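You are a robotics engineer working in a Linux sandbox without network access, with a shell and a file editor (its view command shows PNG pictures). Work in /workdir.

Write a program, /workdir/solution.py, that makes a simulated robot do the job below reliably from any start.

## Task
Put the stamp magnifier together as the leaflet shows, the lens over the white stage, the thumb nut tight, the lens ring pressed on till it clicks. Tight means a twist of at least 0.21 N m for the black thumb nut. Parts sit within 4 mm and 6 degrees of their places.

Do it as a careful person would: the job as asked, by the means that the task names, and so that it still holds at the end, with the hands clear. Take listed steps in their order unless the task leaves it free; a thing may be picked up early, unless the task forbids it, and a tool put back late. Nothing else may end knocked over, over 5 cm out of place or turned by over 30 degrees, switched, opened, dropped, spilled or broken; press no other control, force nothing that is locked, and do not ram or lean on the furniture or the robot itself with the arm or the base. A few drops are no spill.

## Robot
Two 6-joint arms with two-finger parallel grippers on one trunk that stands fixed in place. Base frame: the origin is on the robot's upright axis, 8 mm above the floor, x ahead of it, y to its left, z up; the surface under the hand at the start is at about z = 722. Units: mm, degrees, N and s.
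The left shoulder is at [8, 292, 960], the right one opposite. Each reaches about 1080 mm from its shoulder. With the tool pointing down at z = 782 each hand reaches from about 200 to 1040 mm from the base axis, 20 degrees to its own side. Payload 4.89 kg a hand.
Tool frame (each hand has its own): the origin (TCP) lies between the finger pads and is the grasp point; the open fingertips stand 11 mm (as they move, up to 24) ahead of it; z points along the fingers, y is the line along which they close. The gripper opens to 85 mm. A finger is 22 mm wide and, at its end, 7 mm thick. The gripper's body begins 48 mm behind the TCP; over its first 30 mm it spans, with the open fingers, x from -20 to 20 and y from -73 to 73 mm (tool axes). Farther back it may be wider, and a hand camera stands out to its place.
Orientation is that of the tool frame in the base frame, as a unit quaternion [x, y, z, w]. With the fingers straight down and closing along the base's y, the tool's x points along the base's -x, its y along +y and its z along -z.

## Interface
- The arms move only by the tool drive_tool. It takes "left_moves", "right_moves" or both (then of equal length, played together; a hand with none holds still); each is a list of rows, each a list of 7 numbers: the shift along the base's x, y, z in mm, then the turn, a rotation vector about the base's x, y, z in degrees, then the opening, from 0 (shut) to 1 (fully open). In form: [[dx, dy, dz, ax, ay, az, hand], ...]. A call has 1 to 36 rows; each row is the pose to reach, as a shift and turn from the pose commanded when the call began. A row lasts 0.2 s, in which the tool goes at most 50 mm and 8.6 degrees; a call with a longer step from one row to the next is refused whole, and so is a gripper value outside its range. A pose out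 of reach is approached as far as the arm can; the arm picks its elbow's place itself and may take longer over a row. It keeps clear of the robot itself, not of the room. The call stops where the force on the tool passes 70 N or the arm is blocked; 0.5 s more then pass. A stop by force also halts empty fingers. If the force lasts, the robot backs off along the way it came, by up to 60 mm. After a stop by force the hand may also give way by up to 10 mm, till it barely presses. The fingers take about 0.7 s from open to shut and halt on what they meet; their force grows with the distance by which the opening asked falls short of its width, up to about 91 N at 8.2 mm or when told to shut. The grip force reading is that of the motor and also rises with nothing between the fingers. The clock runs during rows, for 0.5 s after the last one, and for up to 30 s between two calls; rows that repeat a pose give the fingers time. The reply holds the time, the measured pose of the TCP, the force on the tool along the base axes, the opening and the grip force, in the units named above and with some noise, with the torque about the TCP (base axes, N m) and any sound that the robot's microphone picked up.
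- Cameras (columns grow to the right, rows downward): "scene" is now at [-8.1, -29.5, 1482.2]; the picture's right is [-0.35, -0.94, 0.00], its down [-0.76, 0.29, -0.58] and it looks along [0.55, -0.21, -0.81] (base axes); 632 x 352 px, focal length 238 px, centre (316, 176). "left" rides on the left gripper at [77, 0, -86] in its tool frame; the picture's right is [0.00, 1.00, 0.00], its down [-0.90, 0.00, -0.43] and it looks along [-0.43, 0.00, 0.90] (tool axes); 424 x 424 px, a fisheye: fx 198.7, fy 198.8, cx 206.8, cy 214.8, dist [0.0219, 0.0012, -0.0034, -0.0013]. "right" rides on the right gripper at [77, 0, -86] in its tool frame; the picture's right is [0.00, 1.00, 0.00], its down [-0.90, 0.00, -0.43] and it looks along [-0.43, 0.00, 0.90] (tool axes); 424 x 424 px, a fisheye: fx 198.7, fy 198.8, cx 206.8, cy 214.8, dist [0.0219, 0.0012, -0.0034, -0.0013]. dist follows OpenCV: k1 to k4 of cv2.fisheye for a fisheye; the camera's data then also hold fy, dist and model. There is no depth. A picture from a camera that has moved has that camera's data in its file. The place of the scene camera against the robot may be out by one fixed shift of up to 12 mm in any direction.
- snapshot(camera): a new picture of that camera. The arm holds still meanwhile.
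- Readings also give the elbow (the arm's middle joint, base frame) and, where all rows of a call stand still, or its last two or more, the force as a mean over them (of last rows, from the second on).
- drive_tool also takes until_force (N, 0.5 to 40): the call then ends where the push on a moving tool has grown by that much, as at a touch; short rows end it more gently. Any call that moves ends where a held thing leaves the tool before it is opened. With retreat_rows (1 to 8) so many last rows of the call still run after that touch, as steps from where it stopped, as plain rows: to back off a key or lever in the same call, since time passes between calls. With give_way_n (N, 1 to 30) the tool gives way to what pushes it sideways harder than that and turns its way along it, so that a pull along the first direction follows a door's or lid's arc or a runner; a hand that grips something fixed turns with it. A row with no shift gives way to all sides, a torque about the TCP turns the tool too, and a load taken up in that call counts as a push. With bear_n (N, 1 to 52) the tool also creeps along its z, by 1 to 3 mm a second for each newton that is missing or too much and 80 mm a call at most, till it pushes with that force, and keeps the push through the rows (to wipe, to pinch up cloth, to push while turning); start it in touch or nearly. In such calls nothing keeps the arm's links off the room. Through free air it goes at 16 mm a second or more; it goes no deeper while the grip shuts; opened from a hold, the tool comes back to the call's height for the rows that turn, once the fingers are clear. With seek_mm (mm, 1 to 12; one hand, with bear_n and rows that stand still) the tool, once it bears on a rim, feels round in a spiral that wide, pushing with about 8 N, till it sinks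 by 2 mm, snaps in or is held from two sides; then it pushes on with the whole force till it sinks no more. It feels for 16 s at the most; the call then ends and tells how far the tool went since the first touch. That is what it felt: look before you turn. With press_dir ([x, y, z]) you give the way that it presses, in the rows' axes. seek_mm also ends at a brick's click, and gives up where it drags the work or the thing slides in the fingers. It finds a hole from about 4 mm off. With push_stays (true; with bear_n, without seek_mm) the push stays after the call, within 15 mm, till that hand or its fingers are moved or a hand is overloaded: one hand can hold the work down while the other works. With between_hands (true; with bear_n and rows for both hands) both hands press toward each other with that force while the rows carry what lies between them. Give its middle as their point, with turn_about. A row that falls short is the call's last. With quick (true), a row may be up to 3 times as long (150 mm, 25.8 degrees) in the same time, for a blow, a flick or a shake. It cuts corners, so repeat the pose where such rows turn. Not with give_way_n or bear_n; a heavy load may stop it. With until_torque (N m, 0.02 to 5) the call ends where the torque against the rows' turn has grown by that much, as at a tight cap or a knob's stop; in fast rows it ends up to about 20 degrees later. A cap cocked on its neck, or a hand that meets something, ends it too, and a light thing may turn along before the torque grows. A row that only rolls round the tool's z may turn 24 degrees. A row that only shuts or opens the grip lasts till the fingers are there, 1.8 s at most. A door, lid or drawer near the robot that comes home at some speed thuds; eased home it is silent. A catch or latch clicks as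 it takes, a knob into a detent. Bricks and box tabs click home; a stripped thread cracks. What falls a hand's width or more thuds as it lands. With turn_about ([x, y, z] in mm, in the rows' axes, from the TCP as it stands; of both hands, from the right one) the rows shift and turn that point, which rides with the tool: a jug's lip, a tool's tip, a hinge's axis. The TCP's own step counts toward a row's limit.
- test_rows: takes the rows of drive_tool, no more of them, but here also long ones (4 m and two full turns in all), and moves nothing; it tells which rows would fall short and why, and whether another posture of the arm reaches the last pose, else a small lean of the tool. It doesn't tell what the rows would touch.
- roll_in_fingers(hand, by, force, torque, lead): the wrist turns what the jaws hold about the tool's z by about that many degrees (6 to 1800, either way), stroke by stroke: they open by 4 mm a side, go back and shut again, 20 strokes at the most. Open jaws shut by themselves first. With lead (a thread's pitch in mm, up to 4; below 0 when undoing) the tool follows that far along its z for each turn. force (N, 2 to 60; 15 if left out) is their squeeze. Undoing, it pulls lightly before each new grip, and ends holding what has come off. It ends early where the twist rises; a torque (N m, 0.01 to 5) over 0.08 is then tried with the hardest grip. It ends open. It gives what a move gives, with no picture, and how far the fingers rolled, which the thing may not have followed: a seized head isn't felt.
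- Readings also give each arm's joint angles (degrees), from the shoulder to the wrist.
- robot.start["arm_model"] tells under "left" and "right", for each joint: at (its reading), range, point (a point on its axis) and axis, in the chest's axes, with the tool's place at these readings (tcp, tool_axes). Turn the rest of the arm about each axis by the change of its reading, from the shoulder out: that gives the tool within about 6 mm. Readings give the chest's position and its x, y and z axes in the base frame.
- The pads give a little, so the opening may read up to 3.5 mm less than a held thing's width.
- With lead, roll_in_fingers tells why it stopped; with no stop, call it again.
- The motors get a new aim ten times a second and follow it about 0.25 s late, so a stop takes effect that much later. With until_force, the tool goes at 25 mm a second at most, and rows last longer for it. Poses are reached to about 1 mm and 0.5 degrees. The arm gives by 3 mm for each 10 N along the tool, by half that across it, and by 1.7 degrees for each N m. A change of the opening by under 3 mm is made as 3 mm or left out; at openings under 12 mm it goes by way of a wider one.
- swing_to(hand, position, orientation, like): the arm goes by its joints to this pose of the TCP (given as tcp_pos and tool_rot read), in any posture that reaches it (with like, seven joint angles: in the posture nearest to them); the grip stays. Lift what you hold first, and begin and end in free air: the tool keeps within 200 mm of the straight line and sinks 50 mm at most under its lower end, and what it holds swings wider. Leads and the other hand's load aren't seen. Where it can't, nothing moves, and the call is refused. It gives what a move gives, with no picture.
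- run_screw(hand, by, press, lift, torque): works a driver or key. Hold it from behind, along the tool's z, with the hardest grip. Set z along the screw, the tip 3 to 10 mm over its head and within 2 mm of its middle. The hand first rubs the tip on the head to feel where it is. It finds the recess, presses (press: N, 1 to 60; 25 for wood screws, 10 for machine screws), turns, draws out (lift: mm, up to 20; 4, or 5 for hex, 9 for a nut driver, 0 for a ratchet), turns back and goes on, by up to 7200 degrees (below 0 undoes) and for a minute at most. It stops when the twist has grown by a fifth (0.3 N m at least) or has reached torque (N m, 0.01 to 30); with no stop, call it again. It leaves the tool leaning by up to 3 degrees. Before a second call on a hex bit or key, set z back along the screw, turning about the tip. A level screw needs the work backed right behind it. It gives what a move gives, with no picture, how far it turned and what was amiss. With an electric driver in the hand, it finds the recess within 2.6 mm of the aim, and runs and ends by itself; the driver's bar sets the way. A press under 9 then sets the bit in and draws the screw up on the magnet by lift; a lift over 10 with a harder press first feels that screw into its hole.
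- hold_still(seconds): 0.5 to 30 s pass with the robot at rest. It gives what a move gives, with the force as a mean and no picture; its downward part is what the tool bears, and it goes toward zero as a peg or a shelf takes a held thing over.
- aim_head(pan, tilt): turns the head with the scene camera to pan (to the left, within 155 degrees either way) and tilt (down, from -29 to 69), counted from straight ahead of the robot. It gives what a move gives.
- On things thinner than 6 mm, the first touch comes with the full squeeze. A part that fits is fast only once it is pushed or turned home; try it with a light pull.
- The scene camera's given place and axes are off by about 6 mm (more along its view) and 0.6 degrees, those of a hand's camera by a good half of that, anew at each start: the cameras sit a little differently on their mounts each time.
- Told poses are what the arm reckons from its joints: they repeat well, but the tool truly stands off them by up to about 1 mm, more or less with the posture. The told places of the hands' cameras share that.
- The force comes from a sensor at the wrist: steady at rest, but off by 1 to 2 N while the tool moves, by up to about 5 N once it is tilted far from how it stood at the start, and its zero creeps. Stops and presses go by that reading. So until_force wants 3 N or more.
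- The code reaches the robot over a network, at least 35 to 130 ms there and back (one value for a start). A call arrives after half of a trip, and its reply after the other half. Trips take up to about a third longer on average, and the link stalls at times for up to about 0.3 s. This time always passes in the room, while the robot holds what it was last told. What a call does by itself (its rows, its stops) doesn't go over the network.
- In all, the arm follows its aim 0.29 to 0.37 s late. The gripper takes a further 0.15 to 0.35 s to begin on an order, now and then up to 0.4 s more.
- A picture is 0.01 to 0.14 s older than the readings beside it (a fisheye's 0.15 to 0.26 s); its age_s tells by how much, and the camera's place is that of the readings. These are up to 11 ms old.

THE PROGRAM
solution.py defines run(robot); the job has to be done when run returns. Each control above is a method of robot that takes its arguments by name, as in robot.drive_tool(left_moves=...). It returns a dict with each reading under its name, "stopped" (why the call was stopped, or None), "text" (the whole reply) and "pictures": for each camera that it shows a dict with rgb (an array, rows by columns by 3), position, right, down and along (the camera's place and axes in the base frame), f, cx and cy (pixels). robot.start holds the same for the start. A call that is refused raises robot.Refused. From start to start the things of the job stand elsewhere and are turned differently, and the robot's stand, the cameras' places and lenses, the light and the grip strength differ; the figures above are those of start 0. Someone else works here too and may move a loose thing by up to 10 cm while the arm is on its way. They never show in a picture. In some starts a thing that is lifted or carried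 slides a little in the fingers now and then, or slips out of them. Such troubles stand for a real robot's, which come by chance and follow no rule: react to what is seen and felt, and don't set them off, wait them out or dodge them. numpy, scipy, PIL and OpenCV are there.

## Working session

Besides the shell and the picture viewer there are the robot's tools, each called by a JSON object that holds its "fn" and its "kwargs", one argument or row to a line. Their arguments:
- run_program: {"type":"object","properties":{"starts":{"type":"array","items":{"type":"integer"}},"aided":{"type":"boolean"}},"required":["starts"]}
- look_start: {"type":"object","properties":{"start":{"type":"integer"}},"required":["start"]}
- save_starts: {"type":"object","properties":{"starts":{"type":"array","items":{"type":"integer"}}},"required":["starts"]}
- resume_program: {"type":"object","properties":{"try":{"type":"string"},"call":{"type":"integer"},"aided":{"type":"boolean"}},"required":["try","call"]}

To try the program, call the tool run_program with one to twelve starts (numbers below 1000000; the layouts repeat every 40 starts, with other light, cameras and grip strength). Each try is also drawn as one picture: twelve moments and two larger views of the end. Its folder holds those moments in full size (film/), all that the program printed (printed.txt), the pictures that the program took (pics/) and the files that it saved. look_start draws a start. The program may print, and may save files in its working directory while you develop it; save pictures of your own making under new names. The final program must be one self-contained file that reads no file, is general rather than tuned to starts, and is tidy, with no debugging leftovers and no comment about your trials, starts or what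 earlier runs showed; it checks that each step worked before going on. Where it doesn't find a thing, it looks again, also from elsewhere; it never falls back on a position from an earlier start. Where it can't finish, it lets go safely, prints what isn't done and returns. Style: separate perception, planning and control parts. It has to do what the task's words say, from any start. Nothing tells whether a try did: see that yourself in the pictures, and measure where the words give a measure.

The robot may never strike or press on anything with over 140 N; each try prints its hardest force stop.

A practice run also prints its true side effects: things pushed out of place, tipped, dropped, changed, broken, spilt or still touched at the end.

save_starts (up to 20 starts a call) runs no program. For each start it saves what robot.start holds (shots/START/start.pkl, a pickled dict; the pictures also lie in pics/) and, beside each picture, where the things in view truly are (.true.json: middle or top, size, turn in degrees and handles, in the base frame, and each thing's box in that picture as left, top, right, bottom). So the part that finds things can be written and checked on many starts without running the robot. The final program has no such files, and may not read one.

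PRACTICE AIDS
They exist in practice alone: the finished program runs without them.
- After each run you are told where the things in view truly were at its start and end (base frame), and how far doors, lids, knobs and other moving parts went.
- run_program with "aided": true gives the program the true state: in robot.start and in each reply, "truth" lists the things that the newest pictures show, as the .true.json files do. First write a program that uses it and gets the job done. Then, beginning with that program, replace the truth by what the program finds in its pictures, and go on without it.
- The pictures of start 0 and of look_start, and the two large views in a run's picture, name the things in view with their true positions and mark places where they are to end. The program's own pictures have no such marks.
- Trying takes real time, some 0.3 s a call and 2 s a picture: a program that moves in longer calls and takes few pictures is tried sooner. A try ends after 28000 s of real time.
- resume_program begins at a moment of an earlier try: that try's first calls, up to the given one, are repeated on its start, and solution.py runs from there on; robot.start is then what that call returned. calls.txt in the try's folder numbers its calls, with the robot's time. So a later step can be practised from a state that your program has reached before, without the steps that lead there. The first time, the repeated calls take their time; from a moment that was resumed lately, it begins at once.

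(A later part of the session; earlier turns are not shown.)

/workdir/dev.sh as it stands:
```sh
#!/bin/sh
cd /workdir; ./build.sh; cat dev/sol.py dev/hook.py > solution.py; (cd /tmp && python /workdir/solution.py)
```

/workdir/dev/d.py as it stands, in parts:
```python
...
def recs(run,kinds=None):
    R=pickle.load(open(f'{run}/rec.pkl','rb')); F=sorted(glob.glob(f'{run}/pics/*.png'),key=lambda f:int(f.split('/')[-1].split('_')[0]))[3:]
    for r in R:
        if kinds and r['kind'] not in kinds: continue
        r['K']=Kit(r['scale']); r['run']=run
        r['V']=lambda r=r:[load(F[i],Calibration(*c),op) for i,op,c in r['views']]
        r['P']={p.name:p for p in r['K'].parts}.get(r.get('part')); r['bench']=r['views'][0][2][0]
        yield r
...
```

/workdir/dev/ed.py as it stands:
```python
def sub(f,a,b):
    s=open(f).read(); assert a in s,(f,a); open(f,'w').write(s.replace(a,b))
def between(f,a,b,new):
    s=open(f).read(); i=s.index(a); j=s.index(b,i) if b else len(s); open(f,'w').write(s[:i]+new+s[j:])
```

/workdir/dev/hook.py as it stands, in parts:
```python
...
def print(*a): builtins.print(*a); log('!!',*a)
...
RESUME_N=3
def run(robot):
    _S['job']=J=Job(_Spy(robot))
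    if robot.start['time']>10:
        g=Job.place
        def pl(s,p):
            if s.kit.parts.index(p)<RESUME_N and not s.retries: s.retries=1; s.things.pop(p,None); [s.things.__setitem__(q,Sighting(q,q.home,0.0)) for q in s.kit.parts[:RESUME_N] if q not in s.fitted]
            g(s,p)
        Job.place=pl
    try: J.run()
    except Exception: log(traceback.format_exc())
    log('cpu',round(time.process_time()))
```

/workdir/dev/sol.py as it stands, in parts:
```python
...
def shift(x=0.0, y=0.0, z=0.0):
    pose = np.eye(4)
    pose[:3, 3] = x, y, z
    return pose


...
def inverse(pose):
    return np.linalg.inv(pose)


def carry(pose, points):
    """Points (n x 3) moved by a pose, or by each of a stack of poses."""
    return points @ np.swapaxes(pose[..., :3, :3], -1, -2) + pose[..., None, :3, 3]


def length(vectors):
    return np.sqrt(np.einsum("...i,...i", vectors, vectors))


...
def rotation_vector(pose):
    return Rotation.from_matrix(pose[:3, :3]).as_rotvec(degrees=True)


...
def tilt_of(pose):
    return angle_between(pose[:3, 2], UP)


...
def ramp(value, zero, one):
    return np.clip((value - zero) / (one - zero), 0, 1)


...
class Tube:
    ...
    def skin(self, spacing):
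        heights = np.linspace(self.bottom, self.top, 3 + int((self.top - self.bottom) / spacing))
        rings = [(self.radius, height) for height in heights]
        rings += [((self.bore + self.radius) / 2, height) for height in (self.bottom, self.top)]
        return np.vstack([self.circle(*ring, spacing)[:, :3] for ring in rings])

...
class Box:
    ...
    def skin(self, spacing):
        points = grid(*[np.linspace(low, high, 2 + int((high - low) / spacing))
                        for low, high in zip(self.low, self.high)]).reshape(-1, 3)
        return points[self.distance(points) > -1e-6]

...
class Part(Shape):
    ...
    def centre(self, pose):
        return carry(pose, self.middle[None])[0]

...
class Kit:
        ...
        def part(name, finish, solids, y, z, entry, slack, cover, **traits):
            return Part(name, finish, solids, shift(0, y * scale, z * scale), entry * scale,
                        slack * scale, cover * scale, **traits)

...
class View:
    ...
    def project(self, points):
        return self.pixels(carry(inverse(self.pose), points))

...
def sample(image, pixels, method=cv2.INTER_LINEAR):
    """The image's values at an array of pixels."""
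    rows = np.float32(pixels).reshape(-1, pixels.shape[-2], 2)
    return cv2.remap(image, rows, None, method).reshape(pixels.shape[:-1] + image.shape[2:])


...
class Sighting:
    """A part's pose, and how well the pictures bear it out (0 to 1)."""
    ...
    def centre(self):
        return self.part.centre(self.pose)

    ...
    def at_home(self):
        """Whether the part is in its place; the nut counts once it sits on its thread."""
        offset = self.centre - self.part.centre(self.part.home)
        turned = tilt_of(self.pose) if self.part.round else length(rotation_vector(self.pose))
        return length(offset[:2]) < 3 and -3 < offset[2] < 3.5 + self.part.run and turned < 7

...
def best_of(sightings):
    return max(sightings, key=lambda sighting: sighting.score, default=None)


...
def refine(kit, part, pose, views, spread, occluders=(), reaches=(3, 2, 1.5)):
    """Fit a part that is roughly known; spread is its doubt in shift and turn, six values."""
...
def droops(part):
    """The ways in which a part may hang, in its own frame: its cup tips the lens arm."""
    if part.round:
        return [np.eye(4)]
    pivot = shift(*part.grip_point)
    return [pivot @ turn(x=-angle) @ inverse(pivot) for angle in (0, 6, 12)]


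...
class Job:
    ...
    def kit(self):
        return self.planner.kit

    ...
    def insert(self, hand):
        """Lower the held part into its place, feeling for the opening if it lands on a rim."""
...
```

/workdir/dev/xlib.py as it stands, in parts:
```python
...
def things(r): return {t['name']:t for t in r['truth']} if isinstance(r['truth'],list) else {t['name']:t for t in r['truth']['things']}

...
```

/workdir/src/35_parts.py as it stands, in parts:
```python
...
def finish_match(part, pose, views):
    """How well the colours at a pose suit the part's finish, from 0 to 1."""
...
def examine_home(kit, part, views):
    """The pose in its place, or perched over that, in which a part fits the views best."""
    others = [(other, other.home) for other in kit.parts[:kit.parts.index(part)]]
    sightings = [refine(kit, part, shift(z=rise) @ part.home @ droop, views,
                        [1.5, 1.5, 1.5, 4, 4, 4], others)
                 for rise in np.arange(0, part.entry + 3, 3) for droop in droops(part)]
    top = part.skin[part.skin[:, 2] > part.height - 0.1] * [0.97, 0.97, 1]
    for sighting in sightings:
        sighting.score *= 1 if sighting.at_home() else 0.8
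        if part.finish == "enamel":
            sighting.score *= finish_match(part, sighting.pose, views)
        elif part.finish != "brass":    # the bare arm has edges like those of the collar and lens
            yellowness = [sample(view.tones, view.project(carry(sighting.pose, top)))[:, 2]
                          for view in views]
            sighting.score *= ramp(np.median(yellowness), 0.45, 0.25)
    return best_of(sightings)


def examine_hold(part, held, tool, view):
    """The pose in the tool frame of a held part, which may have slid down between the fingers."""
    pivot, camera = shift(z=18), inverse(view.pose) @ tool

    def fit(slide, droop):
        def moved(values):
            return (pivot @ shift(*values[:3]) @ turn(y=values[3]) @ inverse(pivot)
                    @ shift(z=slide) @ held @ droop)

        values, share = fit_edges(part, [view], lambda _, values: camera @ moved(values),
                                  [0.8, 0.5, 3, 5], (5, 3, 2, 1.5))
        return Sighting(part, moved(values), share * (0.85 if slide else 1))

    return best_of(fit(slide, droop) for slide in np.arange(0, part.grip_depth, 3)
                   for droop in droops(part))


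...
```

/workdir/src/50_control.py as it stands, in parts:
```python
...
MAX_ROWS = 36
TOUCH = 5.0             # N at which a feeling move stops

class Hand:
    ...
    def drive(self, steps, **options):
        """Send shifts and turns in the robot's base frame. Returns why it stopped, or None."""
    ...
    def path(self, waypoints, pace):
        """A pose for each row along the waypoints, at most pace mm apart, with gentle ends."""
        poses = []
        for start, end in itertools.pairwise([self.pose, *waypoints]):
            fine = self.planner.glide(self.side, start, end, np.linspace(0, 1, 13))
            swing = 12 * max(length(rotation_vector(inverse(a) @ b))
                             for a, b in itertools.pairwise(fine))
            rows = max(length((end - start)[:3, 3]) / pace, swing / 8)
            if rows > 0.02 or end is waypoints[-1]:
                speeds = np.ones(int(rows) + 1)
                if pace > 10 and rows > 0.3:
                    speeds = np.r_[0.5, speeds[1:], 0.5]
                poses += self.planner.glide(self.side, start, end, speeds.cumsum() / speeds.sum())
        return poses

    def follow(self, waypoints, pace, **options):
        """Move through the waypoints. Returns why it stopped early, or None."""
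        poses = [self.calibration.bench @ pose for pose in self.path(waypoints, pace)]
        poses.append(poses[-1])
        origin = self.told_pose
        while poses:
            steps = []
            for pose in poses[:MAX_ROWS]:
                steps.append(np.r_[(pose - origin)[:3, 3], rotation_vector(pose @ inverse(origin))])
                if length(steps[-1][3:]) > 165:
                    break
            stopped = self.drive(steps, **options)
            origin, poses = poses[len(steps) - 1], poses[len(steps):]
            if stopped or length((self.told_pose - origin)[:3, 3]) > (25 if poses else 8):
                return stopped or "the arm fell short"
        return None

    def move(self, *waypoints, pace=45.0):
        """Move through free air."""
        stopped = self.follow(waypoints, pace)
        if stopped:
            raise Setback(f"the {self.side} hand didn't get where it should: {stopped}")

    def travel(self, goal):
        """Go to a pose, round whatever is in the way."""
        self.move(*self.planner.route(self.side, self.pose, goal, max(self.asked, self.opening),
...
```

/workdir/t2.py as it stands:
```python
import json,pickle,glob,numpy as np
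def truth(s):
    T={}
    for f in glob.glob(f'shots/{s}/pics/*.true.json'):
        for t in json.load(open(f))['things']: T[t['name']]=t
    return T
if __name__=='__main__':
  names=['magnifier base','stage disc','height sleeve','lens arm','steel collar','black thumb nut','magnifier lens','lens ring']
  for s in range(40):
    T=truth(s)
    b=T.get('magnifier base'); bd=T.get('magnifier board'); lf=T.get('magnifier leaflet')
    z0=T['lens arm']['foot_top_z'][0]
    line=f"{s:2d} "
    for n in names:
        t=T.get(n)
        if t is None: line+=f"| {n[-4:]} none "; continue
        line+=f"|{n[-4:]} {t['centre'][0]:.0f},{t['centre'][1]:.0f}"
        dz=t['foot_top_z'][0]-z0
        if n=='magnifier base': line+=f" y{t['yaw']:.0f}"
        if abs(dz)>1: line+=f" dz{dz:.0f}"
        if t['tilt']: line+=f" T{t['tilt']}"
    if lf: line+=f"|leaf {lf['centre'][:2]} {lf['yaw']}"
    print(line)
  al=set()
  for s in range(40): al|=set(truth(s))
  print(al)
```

View /workdir/runs/017_start10/film.png

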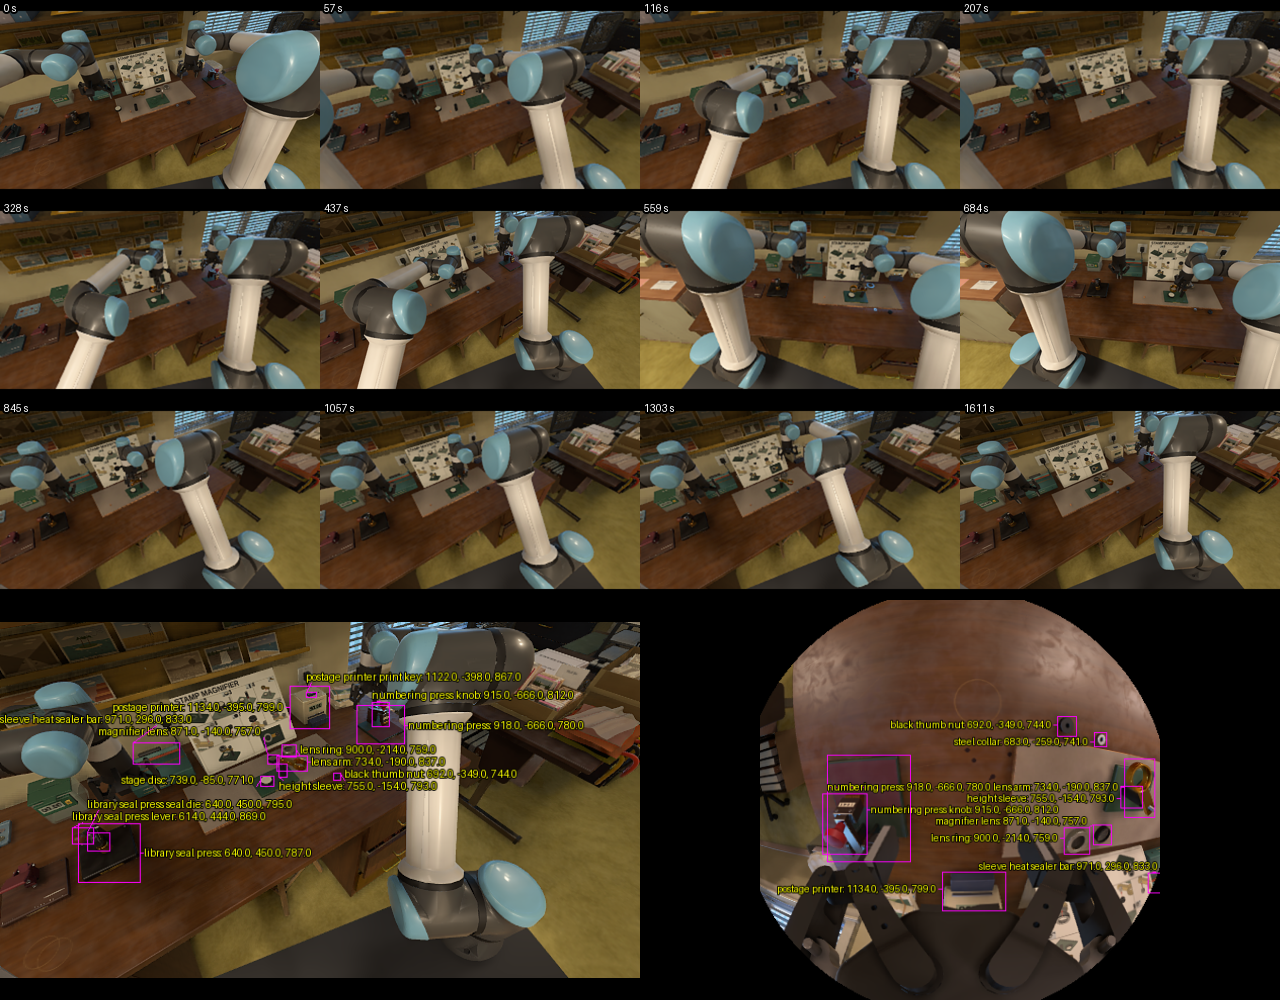

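```bash
cd /workdir; grep -E "^(5[0-7]|34[4-9]|35[01]|39[2-7]) " runs/017_start10/err.txt; grep -E "^#(5[0-7]|34[4-9]|35[01]|39[2-7]) " runs/017_start10/log.txt | cut -c1-420; sed -n '48,58p;344,352p' runs/017_start10/calls.txt; head -3 runs/017_start10/calls.txt; grep -h "fell short" runs/01[3-6]*/printed.txt | wc -l
```

```text
50 1 15 -19.38 -4.72 0.11 0.22 0.18 90.36 -1.24 0.15 0.32
52 1 20 -40.99 -7.92 -91.95 0.17 -0.25 -114.92 0.15 -0.33 18.17
57 1 13 29.99 347.46 107.3 -0.1 1.52 -24.59 -1.14 -0.19 -0.23
344 -1 20 0.29 0.34 56.82 0.34 -0.31 135.06 -0.32 -0.55 0.15
346 -1 15 0.69 0.44 0.42 -0.21 0.19 -89.79 0.09 -0.29 0.13
348 -1 15 0.2 -0.49 -62.32 0.28 0.01 -90.12 3.29 1.3 11.36
349 -1 20 -4.21 -1.53 -5.94 -2.71 1.73 134.77 3.9 3.23 12.1
351 -1 15 -0.61 -1.93 -0.74 -1.18 2.22 90.69 -0.39 -0.34 0.64
393 1 15 0.18 0.6 -0.17 0.09 -0.16 -90.05 -0.51 0.0 -0.69
395 1 12 -119.29 350.16 55.73 0.23 0.03 44.98 -0.52 0.64 -0.22
396 -1 14 -24.9 359.29 -136.47 -0.26 0.2 -0.09 1.89 4.06 25.48
397 -1 11 -52.12 62.31 38.27 -3.95 1.58 -44.96 0.31 -0.05 0.01
#51 430s cal [0.981, 0.512] [ 746.3 -115.9  745.7] 14.18 [0.8 1.3 0.9]
#51 430s cal [0.98, 0.574] [ 746.  -116.   745.6] 14.16 [-0.   2.   1.4]
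#52 435s !! Setback: the left hand didn't get where it should: the arm fell short
#57 442s !! Setback: the left hand didn't get where it should: the arm fell short
#347 1000s detect 2 11
#347 1000s     collar [ -96.  -123.2   -9.3] t0 sc 0.67 err [ 0.1 -0.1 -0.1] T0
#347 1000s     mb nut [-110.  -213.3   -6.3] t0 sc 0.62 err [-0.6 -0.9 -0.1] T0
#347 1000s     sleeve [  1.  -39.5  42.7] t0 sc 0.42 err [ 0.9 -0.4 -0.1] T0
#347 1000s     s ring [ 126.2 -133.6    8.4] t0 sc 0.32 err [ 1.2 -1.3 -0.4] T0
#347 1000s     r lens [120.1 -54.6  15.3] t28 sc 0.22 err [ 5.1 -0.1  8.6] T0
#347 1000s     s ring [ 210.1 -133.5   11.2] t137 sc 0.20 err [82.6 19.1  2.4] T0
#347 1000s     mb nut [119.5 -58.6   7.4] t0 sc 0.19 err [184.5 204.8  13.6] T0
#347 1000s     r lens [ 21.9 -59.6  28.5] t28 sc 0.15 err [-88.9 -28.8  21.7] T0
#347 1000s     sleeve [-100.1 -191.2   15.7] t0 sc 0.15 err [ -60.4 -172.   -27.1] T0
#347 1000s     s ring [ 169.5 -172.7   11.3] t135 sc 0.14 err [ 52.7 -28.8   2.5] T0
#348 1014s !! Setback: the right hand didn't get where it should: the arm fell short
#351 1023s !! Setback: the right hand didn't get where it should: the arm fell short
#394 1103s detect 2 9
#394 1103s     collar [ -95.7 -123.1   -9.2] t0 sc 0.65 err [ 0.1 -0.   0.2] T0
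#394 1103s     mb nut [-109.7 -213.9   -6.3] t0 sc 0.65 err [-0.3 -1.5  0. ] T0
#394 1103s     r lens [115.8 -54.3   6.9] t0 sc 0.60 err [ 0.4 -0.7  0.2] T0
#394 1103s     s ring [ 125.7 -133.2    8.6] t0 sc 0.52 err [ 0.2 -0.8 -0.1] T0
#394 1103s     collar [65.7 41.4  4.4] t0 sc 0.18 err [116.4 198.8  13.7] T0
#394 1103s     ns arm [ 33.  -45.6  23. ] t180 sc 0.12 err [ 23.8 -11.4 -63.7] T15
#396 1119s !! Setback: the right hand didn't get where it should: the arm fell short
#397 1122s !! Setback: the right hand didn't get where it should: the arm fell short
48 97.6 s drive_tool
49 98.7 s drive_tool
50 99.8 s drive_tool
51 102.0 s drive_tool
52 103.7 s drive_tool
53 107.8 s drive_tool
54 107.8 s snapshot
55 109.4 s drive_tool
56 111.2 s drive_tool
57 112.7 s drive_tool
58 114.5 s drive_tool
344 647.4 s snapshot
345 652.0 s drive_tool
346 654.2 s drive_tool
347 655.4 s drive_tool
348 657.9 s drive_tool
349 659.6 s drive_tool
350 662.7 s drive_tool
351 664.9 s drive_tool
352 664.9 s snapshot
1 0.1 s snapshot
2 0.1 s snapshot
3 0.2 s snapshot
0
```

```bash
cd /workdir; export OMP_NUM_THREADS=1 OPENBLAS_NUM_THREADS=1; cat > /tmp/e.py <<'E'
import sys; sys.path.insert(0,'dev')
from ed import *
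f='src/50_control.py'
sub(f,'''TOUCH = 5.0 ''','''SINKING_PACE = 18.0     # mm a row at most on the way down
TOUCH = 5.0 ''')
sub(f,'''            rows = max(length((end - start)[:3, 3]) / pace, swing / 8)
''','''            way = (end - start)[:3, 3]
            rows = max(length(way) / pace, -way[2] / SINKING_PACE, swing / 8)
''')
between(f,'''    def follow(self''','''    def move(self''','''    def follow(self, waypoints, pace, **options):
        """Move through the waypoints. Returns why it stopped early, or None."""
        def step_to(pose):
            return np.r_[(pose - origin)[:3, 3], rotation_vector(pose @ inverse(origin))]

        poses = [self.calibration.bench @ pose for pose in self.path(waypoints, pace)]
        poses.append(poses[-1])
        origin = self.told_pose
        while poses:
            steps = []
            for pose in poses[:MAX_ROWS]:
                steps.append(step_to(pose))
                if length(steps[-1][3:]) > 165:
                    break
            stopped = self.drive(steps, **options)
            if stopped:
                return stopped
            origin, poses = poses[len(steps) - 1], poses[len(steps):]
            back = step_to(self.told_pose)
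            if length(back[:3]) > (25 if poses else 8):
                self.drive(np.outer(np.linspace(0.1, 1, 10), back))     # stop straining for it
                return "the arm fell short"
        return None

''')
between('dev/hook.py','''    if robot.start['time']>10:''','''    try: J.run()''','''    if robot.start['time']>10:
        g=Job.place; old=J.kit.parts[:RESUME_N]
        for q in old: J.things[q]=Sighting(q,q.home,0.0)
        def pl(s,p):
            i=s.kit.parts.index(p)
            if i==0:
                for q in old: s.things.pop(q,None)
                for q in s.kit.parts[:RESUME_N]: s.things[q]=Sighting(q,q.home,0.0)
            if i<RESUME_N-1: return s.fitted.append(p)
            if i==RESUME_N-1 and not s.retries: s.retries=1
            g(s,p)
        Job.place=pl
''')
E
python /tmp/e.py; ./dev.sh
```

```text
(no output)
```

{"fn": "resume_program", "kwargs": {
  "try": "016_start10",
  "call": 163,
  "aided": true
}}

```text
start 10: the program ran to its end; ended at 820 s after 153 calls; force stops 0; side effects: none; picture: runs/018_start10/film.png
truly, at the start (base frame, mm): stage disc middle [715.0, 184.0, 758.0], turned 133.0 degrees; height sleeve middle [686.0, 51.0, 780.0], turned -98.0 degrees; lens arm middle [851.0, 22.0, 760.0], turned 107.0 degrees; steel collar middle [683.0, -259.0, 741.0], turned 140.0 degrees; magnifier lens middle [871.0, -140.0, 757.0], turned 42.0 degrees; black thumb nut middle [692.0, -349.0, 744.0], turned 156.0 degrees; lens ring middle [900.0, -214.0, 759.0], turned -88.0 degrees; library seal press lever middle [614.0, 444.0, 869.0], turned to -0.0 degrees (shut 0.0, open 26.0); magnifier base middle [746.0, -116.0, 805.0], turned -76.0 degrees; magnifier board middle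 [789.0, -105.0, 750.0], turned -76.0 degrees; library seal press seal die middle [640.0, 450.0, 795.0], slid to -0.0 (shut 0.0, open 16.0); library seal press middle [640.0, 450.0, 787.0], turned -76.0 degrees
truly, at the end (base frame, mm): stage disc middle [738.0, -85.0, 771.0], turned 88.0 degrees; height sleeve middle [756.0, -154.0, 793.0], turned 170.0 degrees; lens arm middle [746.0, -113.0, 832.0], turned -76.0 degrees; steel collar middle [755.0, -154.0, 839.0], turned 65.0 degrees; magnifier lens middle [739.0, -86.0, 842.0], turned -3.0 degrees; black thumb nut middle [756.0, -154.0, 851.0], turned -68.0 degrees; lens ring middle [739.0, -85.0, 843.0], turned -133.0 degrees; library seal press lever middle [614.0, 444.0, 869.0], turned to -0.0 degrees (shut 0.0, open 26.0); numbering press knob middle [915.0, -666.0, 812.0], turned to -0.0 degrees (shut 0.0, open 18.0); library seal press seal die middle [640.0, 450.0, 795.0], slid to -0.0 (shut 0.0, open 16.0); library seal press middle [640.0, 450.0, 787.0], turned -76.0 degrees; numbering press middle [918.0, -666.0, 780.0], turned -76.0 degrees; postage printer print key middle [1122.0, -398.0, 867.0], slid to -0.0 (shut 0.0, open 3.0); sleeve heat sealer bar middle [971.0, 296.0, 833.0], turned to -0.0 degrees (shut 0.0, open 24.0); postage printer middle [1134.0, -395.0, 799.0], turned -76.0 degrees; sleeve heat sealer middle [960.0, 294.0, 775.0], turned -76.0 degrees
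truly, parts that move: library seal press lever turns from 0 (shut) to 26 (open) degrees: -0 at the start, -0 to -0 on the way, -0 at the end; library seal press seal die slides from 0 (shut) to 16 (open) mm: -0 at the start, -0 to -0 on the way, -0 at the end; numbering press knob turns from 0 (shut) to 18 (open) degrees: -0 at the start, -0 to -0 on the way, -0 at the end; postage printer print key slides from 0 (shut) to 3 (open) mm: -0 at the start, -0 to -0 on the way, -0 at the end; desk right top drawer slides from 0 (shut) to 360 (open) mm: 0 at the start, 0 to 0 on the way, 0 at the end; sleeve heat sealer bar turns from 0 (shut) to 24 (open) degrees: -0 at the start, -0 to -0 on the way, -0 at the end; coin counting bank zero key slides from 0 (shut) to 3 (open) mm: -0 at the start, -0 to -0 on the way, -0 at the end; hole punch lever turns from 0 (shut) to 20 (open) degrees: -0 at the start, -0 to -0 on the way, -0 at the end
The magnifier is assembled: the nut is tight and the ring has clicked.
```

```bash
cd /workdir; ./L 018_start10 | cut -c1-150 | sed -n 5,32p
```

```text
#42 home ns arm [-0.7 -0.9 1.6] t4 sc 0.46 err [1.1 -0.6 -0.9] T12 True drift [-0. -0.2] 0.1 0.50
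#46 inspect right collar [-95.6 -123.1 -9.3] t0 sc 0.59 err [0.5 0.1 -0.1] T0
#53 closed 21.6 21.6 49.1 [0.1 -0.2 0.5] 0.0
#56 hold collar t0 sc 0.39 err [-0.1 -0.3 0.2] T0 seen [-0.5 0.1 -0.3] -3.0
#58 feel True [0.7 0.2 14.7] [0.1 0.3 1.5]
#59 bear None [0.9 0.2 14.6] [-0.8 0. 6.7]
#60 hold collar t0 sc 0.33 err [0.6 0.2 0. ] T0 seen [-0.2 0.3 -0.9] 1.6
#61 >> drive_tool right stopped in row 2 (right hand): it sank and bears again, or is held from two sides; the commanded pose is now the measured one 
#61 seek None [0.2 1. 5.7] [0.2 0.1 2. ]
#62 bear None [0.4 0.7 5.3] [-0.5 -0.3 4.6]
#63 bear None [0.5 0.2 -0.6] [-3.2 -0.7 16.9]
#69 home collar [0.3 0.2 -1.4] t1 sc 0.46 err [0.1 0.1 -1. ] T1 True drift [0.1 0.1] -0.1 0.68
#73 inspect right mb nut [-109.1 -213.2 -6.4] t0 sc 0.68 err [0.1 -0.4 -0.2] T0
#78 closed 27.4 27.1 49.3 [-0.1 -0.1 -0. ] 0.0
#81 hold mb nut t0 sc 0.32 err [0.7 -0.2 0.1] T0 seen [0.1 0.1 -0.2] 3.4
#83 feel True [0.5 -0.3 6.8] [-0.6 1. 1.1]
#89 home mb nut [0.3 0.1 7.4] t1 sc 0.54 err [0. -0.1 1.1] T0 True drift [-0.1 -0.2] 0.0 0.63
#92 >> roll_in_fingers right None ['fingers rolled: 1020.0', 'strokes: 7'] [-0.7, 0.9, 0.5] 40.4
#93 >> roll_in_fingers right None ['fingers rolled: 910.0', 'strokes: 6'] [-0.5, -0.1, 0.1] 39.6
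#94 >> roll_in_fingers right the twist at the wrist rose to the torque asked for ['fingers rolled: 38.0', 'strokes: 2'] [-0.2, -0.2, 0.3] 39.6
#94 screw True [0.3 -38.9 121.2] [-0.2 -0.2 0.3] [1. -1. 0.] 39.6
#95 >> roll_in_fingers right the twist at the wrist rose to the torque asked for ['fingers rolled: 0.0', 'strokes: 2'] [-0.6, -0.4, 0.3] 39.1
#95 screw True [0.3 -39. 121.2] [-0.6 -0.4 0.3] [6. -9. 0.] 39.1
#100 home mb nut [-0. 0.1 0.4] t2 sc 0.47 err [-0.2 -0.2 0. ] T0 True drift [0.1 0.1] -0.0 0.60
#104 inspect right r lens [115.2 -53.6 6.9] t0 sc 0.56 err [0.1 -0.3 0.1] T0
#109 closed 43.1 42.8 37.4 [-0.2 0.1 -0.2] 0.0
#112 hold r lens t0 sc 0.46 err [-0.2 0.4 -0.4] T0 seen [-0.6 0.1 0.3] -1.1
#114 feel True [0.3 0.1 0.6] [0. 0.1 1.4]
```

```bash
cd /workdir; export OMP_NUM_THREADS=1 OPENBLAS_NUM_THREADS=1; cat > dev/t5.py <<'E'
from d import *
np.set_printoptions(precision=1)
for run in sorted(glob.glob('runs/01[568]_*')):
  for r in recs(run,['home']):
    K=r['K']; p=K.arm
    if r['P'] is p:
        V=r['V'](); others=[(o,o.home) for o in K.parts[:2]]
        S=[refine(K,p,shift(z=z)@p.home@d,V,[1.5,1.5,1.5,4,4,4],others) for z in range(0,15,3) for d in droops(p)]
        a=best_of(s for s in S if s.at_home()); b=best_of(s for s in S if not s.at_home())
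        print(run,r['n'],*[f'{f.score:.2f} t{tilt_of(f.pose):.0f} z{f.centre[2]-p.centre(p.home)[2]:.1f} |' for f in (a,b)],'T',r['truth']['lens arm']['tilt'])
E
python dev/t5.py
```

```text
runs/015_start1 127 0.53 t1 z-1.3 | 0.49 t4 z-3.0 | T 2
runs/015_start33 139 0.61 t0 z-0.4 | 0.46 t6 z-4.7 | T 2
runs/015_start8 106 0.54 t1 z-1.3 | 0.45 t7 z-2.3 | T 2
runs/016_start10 117 0.05 t3 z-1.9 | 0.05 t9 z4.8 | T 0
runs/016_start10 137 0.05 t2 z1.1 | 0.07 t3 z6.7 | T 0
runs/016_start10 163 0.46 t7 z1.4 | 0.63 t11 z-0.6 | T 12
runs/016_start11 122 0.61 t1 z-1.1 | 0.44 t7 z-4.2 | T 2
runs/016_start22 104 0.55 t0 z-1.1 | 0.43 t8 z0.1 | T 2
runs/016_start23 119 0.55 t1 z-0.9 | 0.49 t6 z-4.0 | T 2
runs/016_start29 119 0.56 t1 z2.2 | 0.43 t7 z2.7 | T 3
runs/016_start3 105 0.53 t1 z-0.7 | 0.43 t5 z-3.7 | T 2
runs/016_start37 128 0.55 t1 z-1.3 | 0.40 t8 z1.4 | T 2
runs/016_start4 173 0.63 t1 z-1.1 | 0.51 t5 z-4.0 | T 2
runs/018_start10 42 0.01 t1 z0.0 | 0.00 t6 z-4.3 | T 12
```

```bash
cd /workdir; export OMP_NUM_THREADS=1 OPENBLAS_NUM_THREADS=1; cat > /tmp/e.py <<'E'
import sys; sys.path.insert(0,'dev')
from ed import *
f='src/35_parts.py'
between(f,'''    top = part.skin[part.skin[:, 2] > part.height - 0.1]''','''def examine_hold''','''    if part is kit.arm:
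        return best_of(sightings)
    top = part.skin[part.skin[:, 2] > part.height - 0.1] * [0.97, 0.97, 1]
    for sighting in sightings:
        sighting.score *= 1 if sighting.at_home() else 0.8
        if part is kit.disc:
            sighting.score *= finish_match(part, sighting.pose, views)
        else:       # the bare brass arm has edges like those of the parts that go on it
            yellowness = [sample(view.tones, view.project(carry(sighting.pose, top)))[:, 2]
                          for view in views]
            sighting.score *= ramp(np.median(yellowness), 0.45, 0.25)
    return best_of(sightings)


''')
sub('dev/hook.py','''            g(s,p)
''','''            g(s,p)
            if i==RESUME_N: raise KeyError('enough')
''')
E
python /tmp/e.py; ./dev.sh
```

```text
(no output)
```

{"fn": "resume_program", "kwargs": {
  "try": "016_start10",
  "call": 163,
  "aided": true
}}

```text
start 10: the program ran to its end; ended at 550 s after 98 calls; force stops 0; side effects: none; picture: runs/019_start10/film.png
truly, at the start (base frame, mm): stage disc middle [715.0, 184.0, 758.0], turned 133.0 degrees; height sleeve middle [686.0, 51.0, 780.0], turned -98.0 degrees; lens arm middle [851.0, 22.0, 760.0], turned 107.0 degrees; steel collar middle [683.0, -259.0, 741.0], turned 140.0 degrees; magnifier lens middle [871.0, -140.0, 757.0], turned 42.0 degrees; black thumb nut middle [692.0, -349.0, 744.0], turned 156.0 degrees; lens ring middle [900.0, -214.0, 759.0], turned -88.0 degrees; library seal press lever middle [614.0, 444.0, 869.0], turned to -0.0 degrees (shut 0.0, open 26.0); magnifier base middle [746.0, -116.0, 805.0], turned -76.0 degrees; magnifier board middle [789.0, -105.0, 750.0], turned -76.0 degrees; library seal press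 seal die middle [640.0, 450.0, 795.0], slid to -0.0 (shut 0.0, open 16.0); library seal press middle [640.0, 450.0, 787.0], turned -76.0 degrees
truly, at the end (base frame, mm): stage disc middle [738.0, -85.0, 771.0], turned 88.0 degrees; height sleeve middle [756.0, -154.0, 793.0], turned 170.0 degrees; lens arm middle [746.0, -113.0, 831.0], turned -76.0 degrees; steel collar middle [756.0, -154.0, 839.0], turned 95.0 degrees; magnifier lens middle [871.0, -140.0, 757.0], turned 42.0 degrees; black thumb nut middle [692.0, -349.0, 744.0], turned 156.0 degrees; lens ring middle [900.0, -214.0, 759.0], turned -88.0 degrees; magnifier base middle [746.0, -116.0, 805.0], turned -76.0 degrees; magnifier board middle [789.0, -105.0, 750.0], turned -76.0 degrees; library seal press lever middle [614.0, 444.0, 869.0], turned to -0.0 degrees (shut 0.0, open 26.0); library seal press seal die middle [640.0, 450.0, 795.0], slid to -0.0 (shut 0.0, open 16.0); library seal press middle [640.0, 450.0, 787.0], turned -76.0 degrees; magnifier leaflet middle [1034.0, -52.0, 869.0], turned -74.0 degrees; sleeve heat sealer bar middle [971.0, 296.0, 833.0], turned to -0.0 degrees (shut 0.0, open 24.0); sleeve heat sealer middle [960.0, 294.0, 775.0], turned -76.0 degrees; hole punch lever middle [572.0, 629.0, 812.0], turned to -0.0 degrees (shut 0.0, open 20.0)
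truly, parts that move: library seal press lever turns from 0 (shut) to 26 (open) degrees: -0 at the start, -0 to -0 on the way, -0 at the end; library seal press seal die slides from 0 (shut) to 16 (open) mm: -0 at the start, -0 to -0 on the way, -0 at the end; numbering press knob turns from 0 (shut) to 18 (open) degrees: -0 at the start, -0 to -0 on the way, -0 at the end; postage printer print key slides from 0 (shut) to 3 (open) mm: -0 at the start, -0 to -0 on the way, -0 at the end; desk right top drawer slides from 0 (shut) to 360 (open) mm: 0 at the start, 0 to 0 on the way, 0 at the end; sleeve heat sealer bar turns from 0 (shut) to 24 (open) degrees: -0 at the start, -0 to -0 on the way, -0 at the end; coin counting bank zero key slides from 0 (shut) to 3 (open) mm: -0 at the start, -0 to -0 on the way, -0 at the end; hole punch lever turns from 0 (shut) to 20 (open) degrees: -0 at the start, -0 to -0 on the way, -0 at the end
Setback: the steel collar isn't seen in its place
```

```bash
cd /workdir; ./L 019_start10 | cut -c1-150 | sed -n 5,42p
```

```text
#42 home ns arm [-0.3 -0.6 -2. ] t12 sc 0.57 err [0.2 0.2 -1.2] T12 False drift [-0.1 0.1] 0.1 0.50
#42 restage right 0.4 [0.1 -0.1 -1. ] [41.6 0. 19.8] -> [0. 0.1 -1. ] [0.1 -197.5 26.5] 0
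#47 closed 21.0 22.1 55.6 [-0.7 0. -0.2] 0.4
#50 feel True [21.8 -190.7 -72.4] [-0.2 0.6 -2.2]
#56 inspect right ns arm [21.4 -159.7 9.8] t0 sc 0.56 err [-0.3 -0.5 -0.1] T0
#62 closed 21.0 21.6 53.4 [0.4 -0.4 0.2] 0.1
#65 hold ns arm t0 sc 0.58 err [-0.1 0.2 -0.4] T0 seen [-0. 0.1 -0.7] -1.4
#67 feel True [0.5 -0.2 -0.3] [-0.6 0. -1.3]
#73 home ns arm [-0. -0.2 -0.3] t1 sc 0.64 err [-0.1 -0.8 0.3] T2 True drift [0.2 -0. ] -0.0 0.43
#77 inspect right collar [-95.8 -123. -9.3] t0 sc 0.58 err [0.2 0.4 -0.2] T0
#82 closed 21.6 21.1 48.3 [0.1 0.1 0.1] 0.0
#85 hold collar t0 sc 0.41 err [-0.5 0.6 -0.2] T0 seen [-0.4 -0. -0.2] -2.4
#88 feel True [-0.7 -0.2 0.2] [-0.2 0.3 1.9]
#94 home collar [-0.1 0.1 0. ] t2 sc 0.31 err [-0.5 -0.3 0.3] T2 True drift [-0.1 -0.2] -0.1 0.69
#94 !! Setback: the steel collar isn't seen in its place
#98 home collar [-0.3 -0.2 -0. ] t3 sc 0.39 err [-0.5 -0.6 0.2] T2 True drift [0.1 -0.1] 0.0 0.58
#98 Traceback (most recent call last):
 File "solution.py", line 1927, in run
 try: J.run()
 ~~~~~^^
 File "solution.py", line 1819, in run
 self.attempt(self.place, part)
 ~~~~~~~~~~~~^^^^^^^^^^^^^^^^^^
 File "solution.py", line 1794, in attempt
 return step(*arguments)
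 File "solution.py", line 1925, in pl
 if i==RESUME_N: raise KeyError('enough')
 ^^^^^^^^^^^^^^^^^^^^^^^^
KeyError: 'enough'

#98 cpu 50
```

{"fn": "run_program", "kwargs": {
  "starts": [5,6,7,9,12,13,14,16,17,18,19,20],
  "aided": true
}}

```text
start 5: the program ran to its end; ended at 645 s after 241 calls; force stops 0; side effects: none; picture: runs/020_start5/film.png
truly, at the start (base frame, mm): stage disc middle [612.0, 165.0, 755.0], turned -104.0 degrees; height sleeve middle [727.0, 166.0, 776.0], turned 27.0 degrees; lens arm middle [768.0, 79.0, 757.0], turned -77.0 degrees; steel collar middle [672.0, 37.0, 752.0], turned -58.0 degrees; magnifier lens middle [867.0, -82.0, 754.0], turned 34.0 degrees; black thumb nut middle [691.0, -325.0, 741.0], turned 155.0 degrees; lens ring middle [869.0, -167.0, 755.0], turned 123.0 degrees; library seal press lever middle [613.0, 454.0, 867.0], turned to -0.0 degrees (shut 0.0, open 26.0); library seal press seal die middle [640.0, 460.0, 793.0], slid to -0.0 (shut 0.0, open 16.0); magnifier base middle [738.0, -107.0, 800.0], turned -77.0 degrees; library seal press middle [640.0, 460.0, 784.0], turned -77.0 degrees; magnifier board middle [779.0, -98.0, 747.0], turned -77.0 degrees
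truly, at the end (base frame, mm): stage disc middle [731.0, -78.0, 768.0], turned -171.0 degrees; height sleeve middle [746.0, -144.0, 789.0], turned -93.0 degrees; lens arm middle [737.0, -105.0, 827.0], turned -77.0 degrees; steel collar middle [746.0, -145.0, 834.0], turned -105.0 degrees; magnifier lens middle [731.0, -78.0, 837.0], turned -26.0 degrees; black thumb nut middle [746.0, -145.0, 845.0], turned -179.0 degrees; lens ring middle [731.0, -77.0, 838.0], turned 78.0 degrees; library seal press lever middle [613.0, 454.0, 867.0], turned to -0.0 degrees (shut 0.0, open 26.0); numbering press knob middle [896.0, -661.0, 809.0], turned to -0.0 degrees (shut 0.0, open 18.0); library seal press seal die middle [640.0, 460.0, 793.0], slid to -0.0 (shut 0.0, open 16.0); library seal press middle [640.0, 460.0, 784.0], turned -77.0 degrees; numbering press middle [899.0, -660.0, 777.0], turned -77.0 degrees; sleeve heat sealer bar middle [968.0, 301.0, 830.0], turned to -0.0 degrees (shut 0.0, open 24.0); postage printer middle [1119.0, -393.0, 796.0], turned -77.0 degrees; sleeve heat sealer middle [958.0, 298.0, 772.0], turned -77.0 degrees; hole punch lever middle [575.0, 640.0, 809.0], turned to -0.0 degrees (shut 0.0, open 20.0)
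truly, parts that move: library seal press lever turns from 0 (shut) to 26 (open) degrees: -0 at the start, -0 to -0 on the way, -0 at the end; library seal press seal die slides from 0 (shut) to 16 (open) mm: -0 at the start, -0 to -0 on the way, -0 at the end; numbering press knob turns from 0 (shut) to 18 (open) degrees: -0 at the start, -0 to -0 on the way, -0 at the end; desk right top drawer slides from 0 (shut) to 360 (open) mm: 0 at the start, 0 to 0 on the way, 0 at the end; sleeve heat sealer bar turns from 0 (shut) to 24 (open) degrees: -0 at the start, -0 to -0 on the way, -0 at the end; coin counting bank zero key slides from 0 (shut) to 3 (open) mm: -0 at the start, -0 to -0 on the way, -0 at the end; postage printer print key slides from 0 (shut) to 3 (open) mm: -0 at the start, -0 to -0 on the way, -0 at the end; hole punch lever turns from 0 (shut) to 20 (open) degrees: -0 at the start, -0 to -0 on the way, -0 at the end
The magnifier is assembled: the nut is tight and the ring has clicked.

start 6: the program ran to its end; ended at 678 s after 253 calls; force stops 0; side effects: none; picture: runs/020_start6/film.png
truly, at the start (base frame, mm): stage disc middle [776.0, 190.0, 756.0], turned -119.0 degrees; height sleeve middle [691.0, 126.0, 778.0], turned -33.0 degrees; lens arm middle [847.0, 84.0, 758.0], turned 2.0 degrees; steel collar middle [646.0, -180.0, 753.0], turned -130.0 degrees; magnifier lens middle [758.0, -206.0, 755.0], turned -9.0 degrees; black thumb nut middle [536.0, -256.0, 742.0], turned 49.0 degrees; lens ring middle [813.0, -103.0, 757.0], turned -4.0 degrees; library seal press lever middle [847.0, 476.0, 867.0], turned to -0.0 degrees (shut 0.0, open 26.0); magnifier base middle [693.0, -78.0, 803.0], turned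 -105.0 degrees; library seal press seal die middle [873.0, 470.0, 793.0], slid to -0.0 (shut 0.0, open 16.0); magnifier board middle [736.0, -89.0, 748.0], turned -105.0 degrees; library seal press middle [873.0, 470.0, 784.0], turned -105.0 degrees
truly, at the end (base frame, mm): stage disc middle [702.0, -49.0, 769.0], turned -137.0 degrees; height sleeve middle [681.0, -117.0, 792.0], turned -80.0 degrees; lens arm middle [693.0, -76.0, 831.0], turned -107.0 degrees; steel collar middle [680.0, -117.0, 838.0], turned -118.0 degrees; magnifier lens middle [702.0, -49.0, 841.0], turned -53.0 degrees; black thumb nut middle [681.0, -117.0, 849.0], turned -9.0 degrees; lens ring middle [701.0, -48.0, 842.0], turned -49.0 degrees; library seal press lever middle [847.0, 476.0, 867.0], turned to -0.0 degrees (shut 0.0, open 26.0); numbering press knob middle [576.0, -641.0, 809.0], turned to -0.0 degrees (shut 0.0, open 18.0); library seal press middle [873.0, 470.0, 784.0], turned -105.0 degrees; numbering press middle [580.0, -642.0, 777.0], turned -105.0 degrees; postage printer print key middle [887.0, -506.0, 864.0], slid to -0.0 (shut 0.0, open 3.0); sleeve heat sealer bar middle [1089.0, 175.0, 831.0], turned to -0.0 degrees (shut 0.0, open 24.0); postage printer middle [899.0, -509.0, 797.0], turned -105.0 degrees; sleeve heat sealer middle [1079.0, 178.0, 772.0], turned -105.0 degrees; hole punch lever middle [900.0, 659.0, 809.0], turned to -0.0 degrees (shut 0.0, open 20.0)
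truly, parts that move: library seal press lever turns from 0 (shut) to 26 (open) degrees: -0 at the start, -0 to -0 on the way, -0 at the end; library seal press seal die slides from 0 (shut) to 16 (open) mm: -0 at the start, -0 to -0 on the way, -0 at the end; numbering press knob turns from 0 (shut) to 18 (open) degrees: -0 at the start, -0 to -0 on the way, -0 at the end; desk right top drawer slides from 0 (shut) to 360 (open) mm: 0 at the start, 0 to 0 on the way, 0 at the end; sleeve heat sealer bar turns from 0 (shut) to 24 (open) degrees: -0 at the start, -0 to -0 on the way, -0 at the end; coin counting bank zero key slides from 0 (shut) to 3 (open) mm: -0 at the start, -0 to -0 on the way, -0 at the end; postage printer print key slides from 0 (shut) to 3 (open) mm: -0 at the start, -0 to -0 on the way, -0 at the end; hole punch lever turns from 0 (shut) to 20 (open) degrees: -0 at the start, -0 to -0 on the way, -0 at the end
Setback: the lens arm slipped out of the fingers
Setback: the thumb nut doesn't come tight on the collar
The magnifier is assembled: the nut is tight and the ring has clicked.

start 7: the program ran to its end; ended at 1039 s after 543 calls; force stops 0; side effects: none; picture: runs/020_start7/film.png
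truly, at the start (base frame, mm): stage disc middle [670.0, 167.0, 750.0], turned -64.0 degrees; height sleeve middle [740.0, 326.0, 758.0], turned -23.0 degrees; lens arm middle [811.0, 168.0, 752.0], turned 97.0 degrees; steel collar middle [761.0, -271.0, 747.0], turned -24.0 degrees; magnifier lens middle [776.0, 65.0, 749.0], turned -139.0 degrees; black thumb nut middle [618.0, -194.0, 750.0], turned -43.0 degrees; lens ring middle [699.0, -187.0, 751.0], turned -99.0 degrees; postage printer print key middle [905.0, -373.0, 860.0], slid to -0.0 (shut 0.0, open 3.0); library seal press lever middle [767.0, 600.0, 863.0], turned to -0.0 degrees (shut 0.0, open 26.0); numbering press knob middle [610.0, -540.0, 805.0], turned to -0.0 degrees (shut 0.0, open 18.0); postage printer middle [918.0, -375.0, 792.0], turned -99.0 degrees; library seal press seal die middle [794.0, 596.0, 789.0], slid to -0.0 (shut 0.0, open 16.0); numbering press middle [613.0, -540.0, 773.0], turned -99.0 degrees; magnifier base middle [673.0, 33.0, 794.0], turned -99.0 degrees; library seal press middle [794.0, 596.0, 780.0], turned -99.0 degrees; picture postcard middle [1083.0, -269.0, 1039.0], turned -99.0 degrees
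truly, at the end (base frame, mm): 
truly, parts that move: postage printer print key slides from 0 (shut) to 3 (open) mm: -0 at the start, -0 to -0 on the way, -0 at the end; library seal press lever turns from 0 (shut) to 26 (open) degrees: -0 at the start, -0 to -0 on the way, -0 at the end; numbering press knob turns from 0 (shut) to 18 (open) degrees: -0 at the start, -0 to -0 on the way, -0 at the end; library seal press seal die slides from 0 (shut) to 16 (open) mm: -0 at the start, -0 to -0 on the way, -0 at the end; desk right top drawer slides from 0 (shut) to 360 (open) mm: 0 at the start, 0 to 0 on the way, 0 at the end; sleeve heat sealer bar turns from 0 (shut) to 24 (open) degrees: -0 at the start, -0 to -0 on the way, -0 at the end; coin counting bank zero key slides from 0 (shut) to 3 (open) mm: -0 at the start, -0 to -0 on the way, -0 at the end; hole punch lever turns from 0 (shut) to 20 (open) degrees: -0 at the start, -0 to -0 on the way, -0 at the end
Setback: the stage disc slipped out of the fingers
Setback: the black thumb nut slipped out of the fingers
Setback: the black thumb nut is nowhere to be seen
Setback: the black thumb nut is nowhere to be seen
Setback: the black thumb nut is nowhere to be seen
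Setback: the black thumb nut is nowhere to be seen
Setback: the black thumb nut is nowhere to be seen
Setback: the black thumb nut is nowhere to be seen
Setback: the black thumb nut is nowhere to be seen
Setback: the black thumb nut is nowhere to be seen
Setback: the black thumb nut is nowhere to be seen
Not done: fit the black thumb nut, fit the magnifier lens, fit the lens ring, tighten the thumb nut, press the lens ring on

start 9: the program ran to its end; ended at 622 s after 216 calls; force stops 0; side effects: none; picture: runs/020_start9/film.png
truly, at the start (base frame, mm): stage disc middle [628.0, 410.0, 748.0], turned 83.0 degrees; height sleeve middle [524.0, 410.0, 770.0], turned -86.0 degrees; lens arm middle [623.0, 288.0, 751.0], turned 80.0 degrees; steel collar middle [630.0, -202.0, 731.0], turned 46.0 degrees; magnifier lens middle [698.0, 51.0, 748.0], turned -166.0 degrees; black thumb nut middle [497.0, -103.0, 748.0], turned -29.0 degrees; lens ring middle [681.0, -102.0, 749.0], turned -99.0 degrees; library seal press lever middle [528.0, 694.0, 860.0], turned to -0.0 degrees (shut 0.0, open 26.0); postage printer print key middle [874.0, -226.0, 857.0], slid to -0.0 (shut 0.0, open 3.0); library seal press seal die middle [555.0, 696.0, 786.0], slid to -0.0 (shut 0.0, open 16.0); numbering press knob middle [622.0, -453.0, 802.0], turned to -0.0 degrees (shut 0.0, open 18.0); magnifier base middle [556.0, 119.0, 796.0], turned -86.0 degrees; magnifier board middle [601.0, 122.0, 741.0], turned -86.0 degrees; postage printer middle [887.0, -225.0, 789.0], turned -86.0 degrees; library seal press middle [555.0, 696.0, 777.0], turned -86.0 degrees; numbering press middle [626.0, -452.0, 770.0], turned -86.0 degrees
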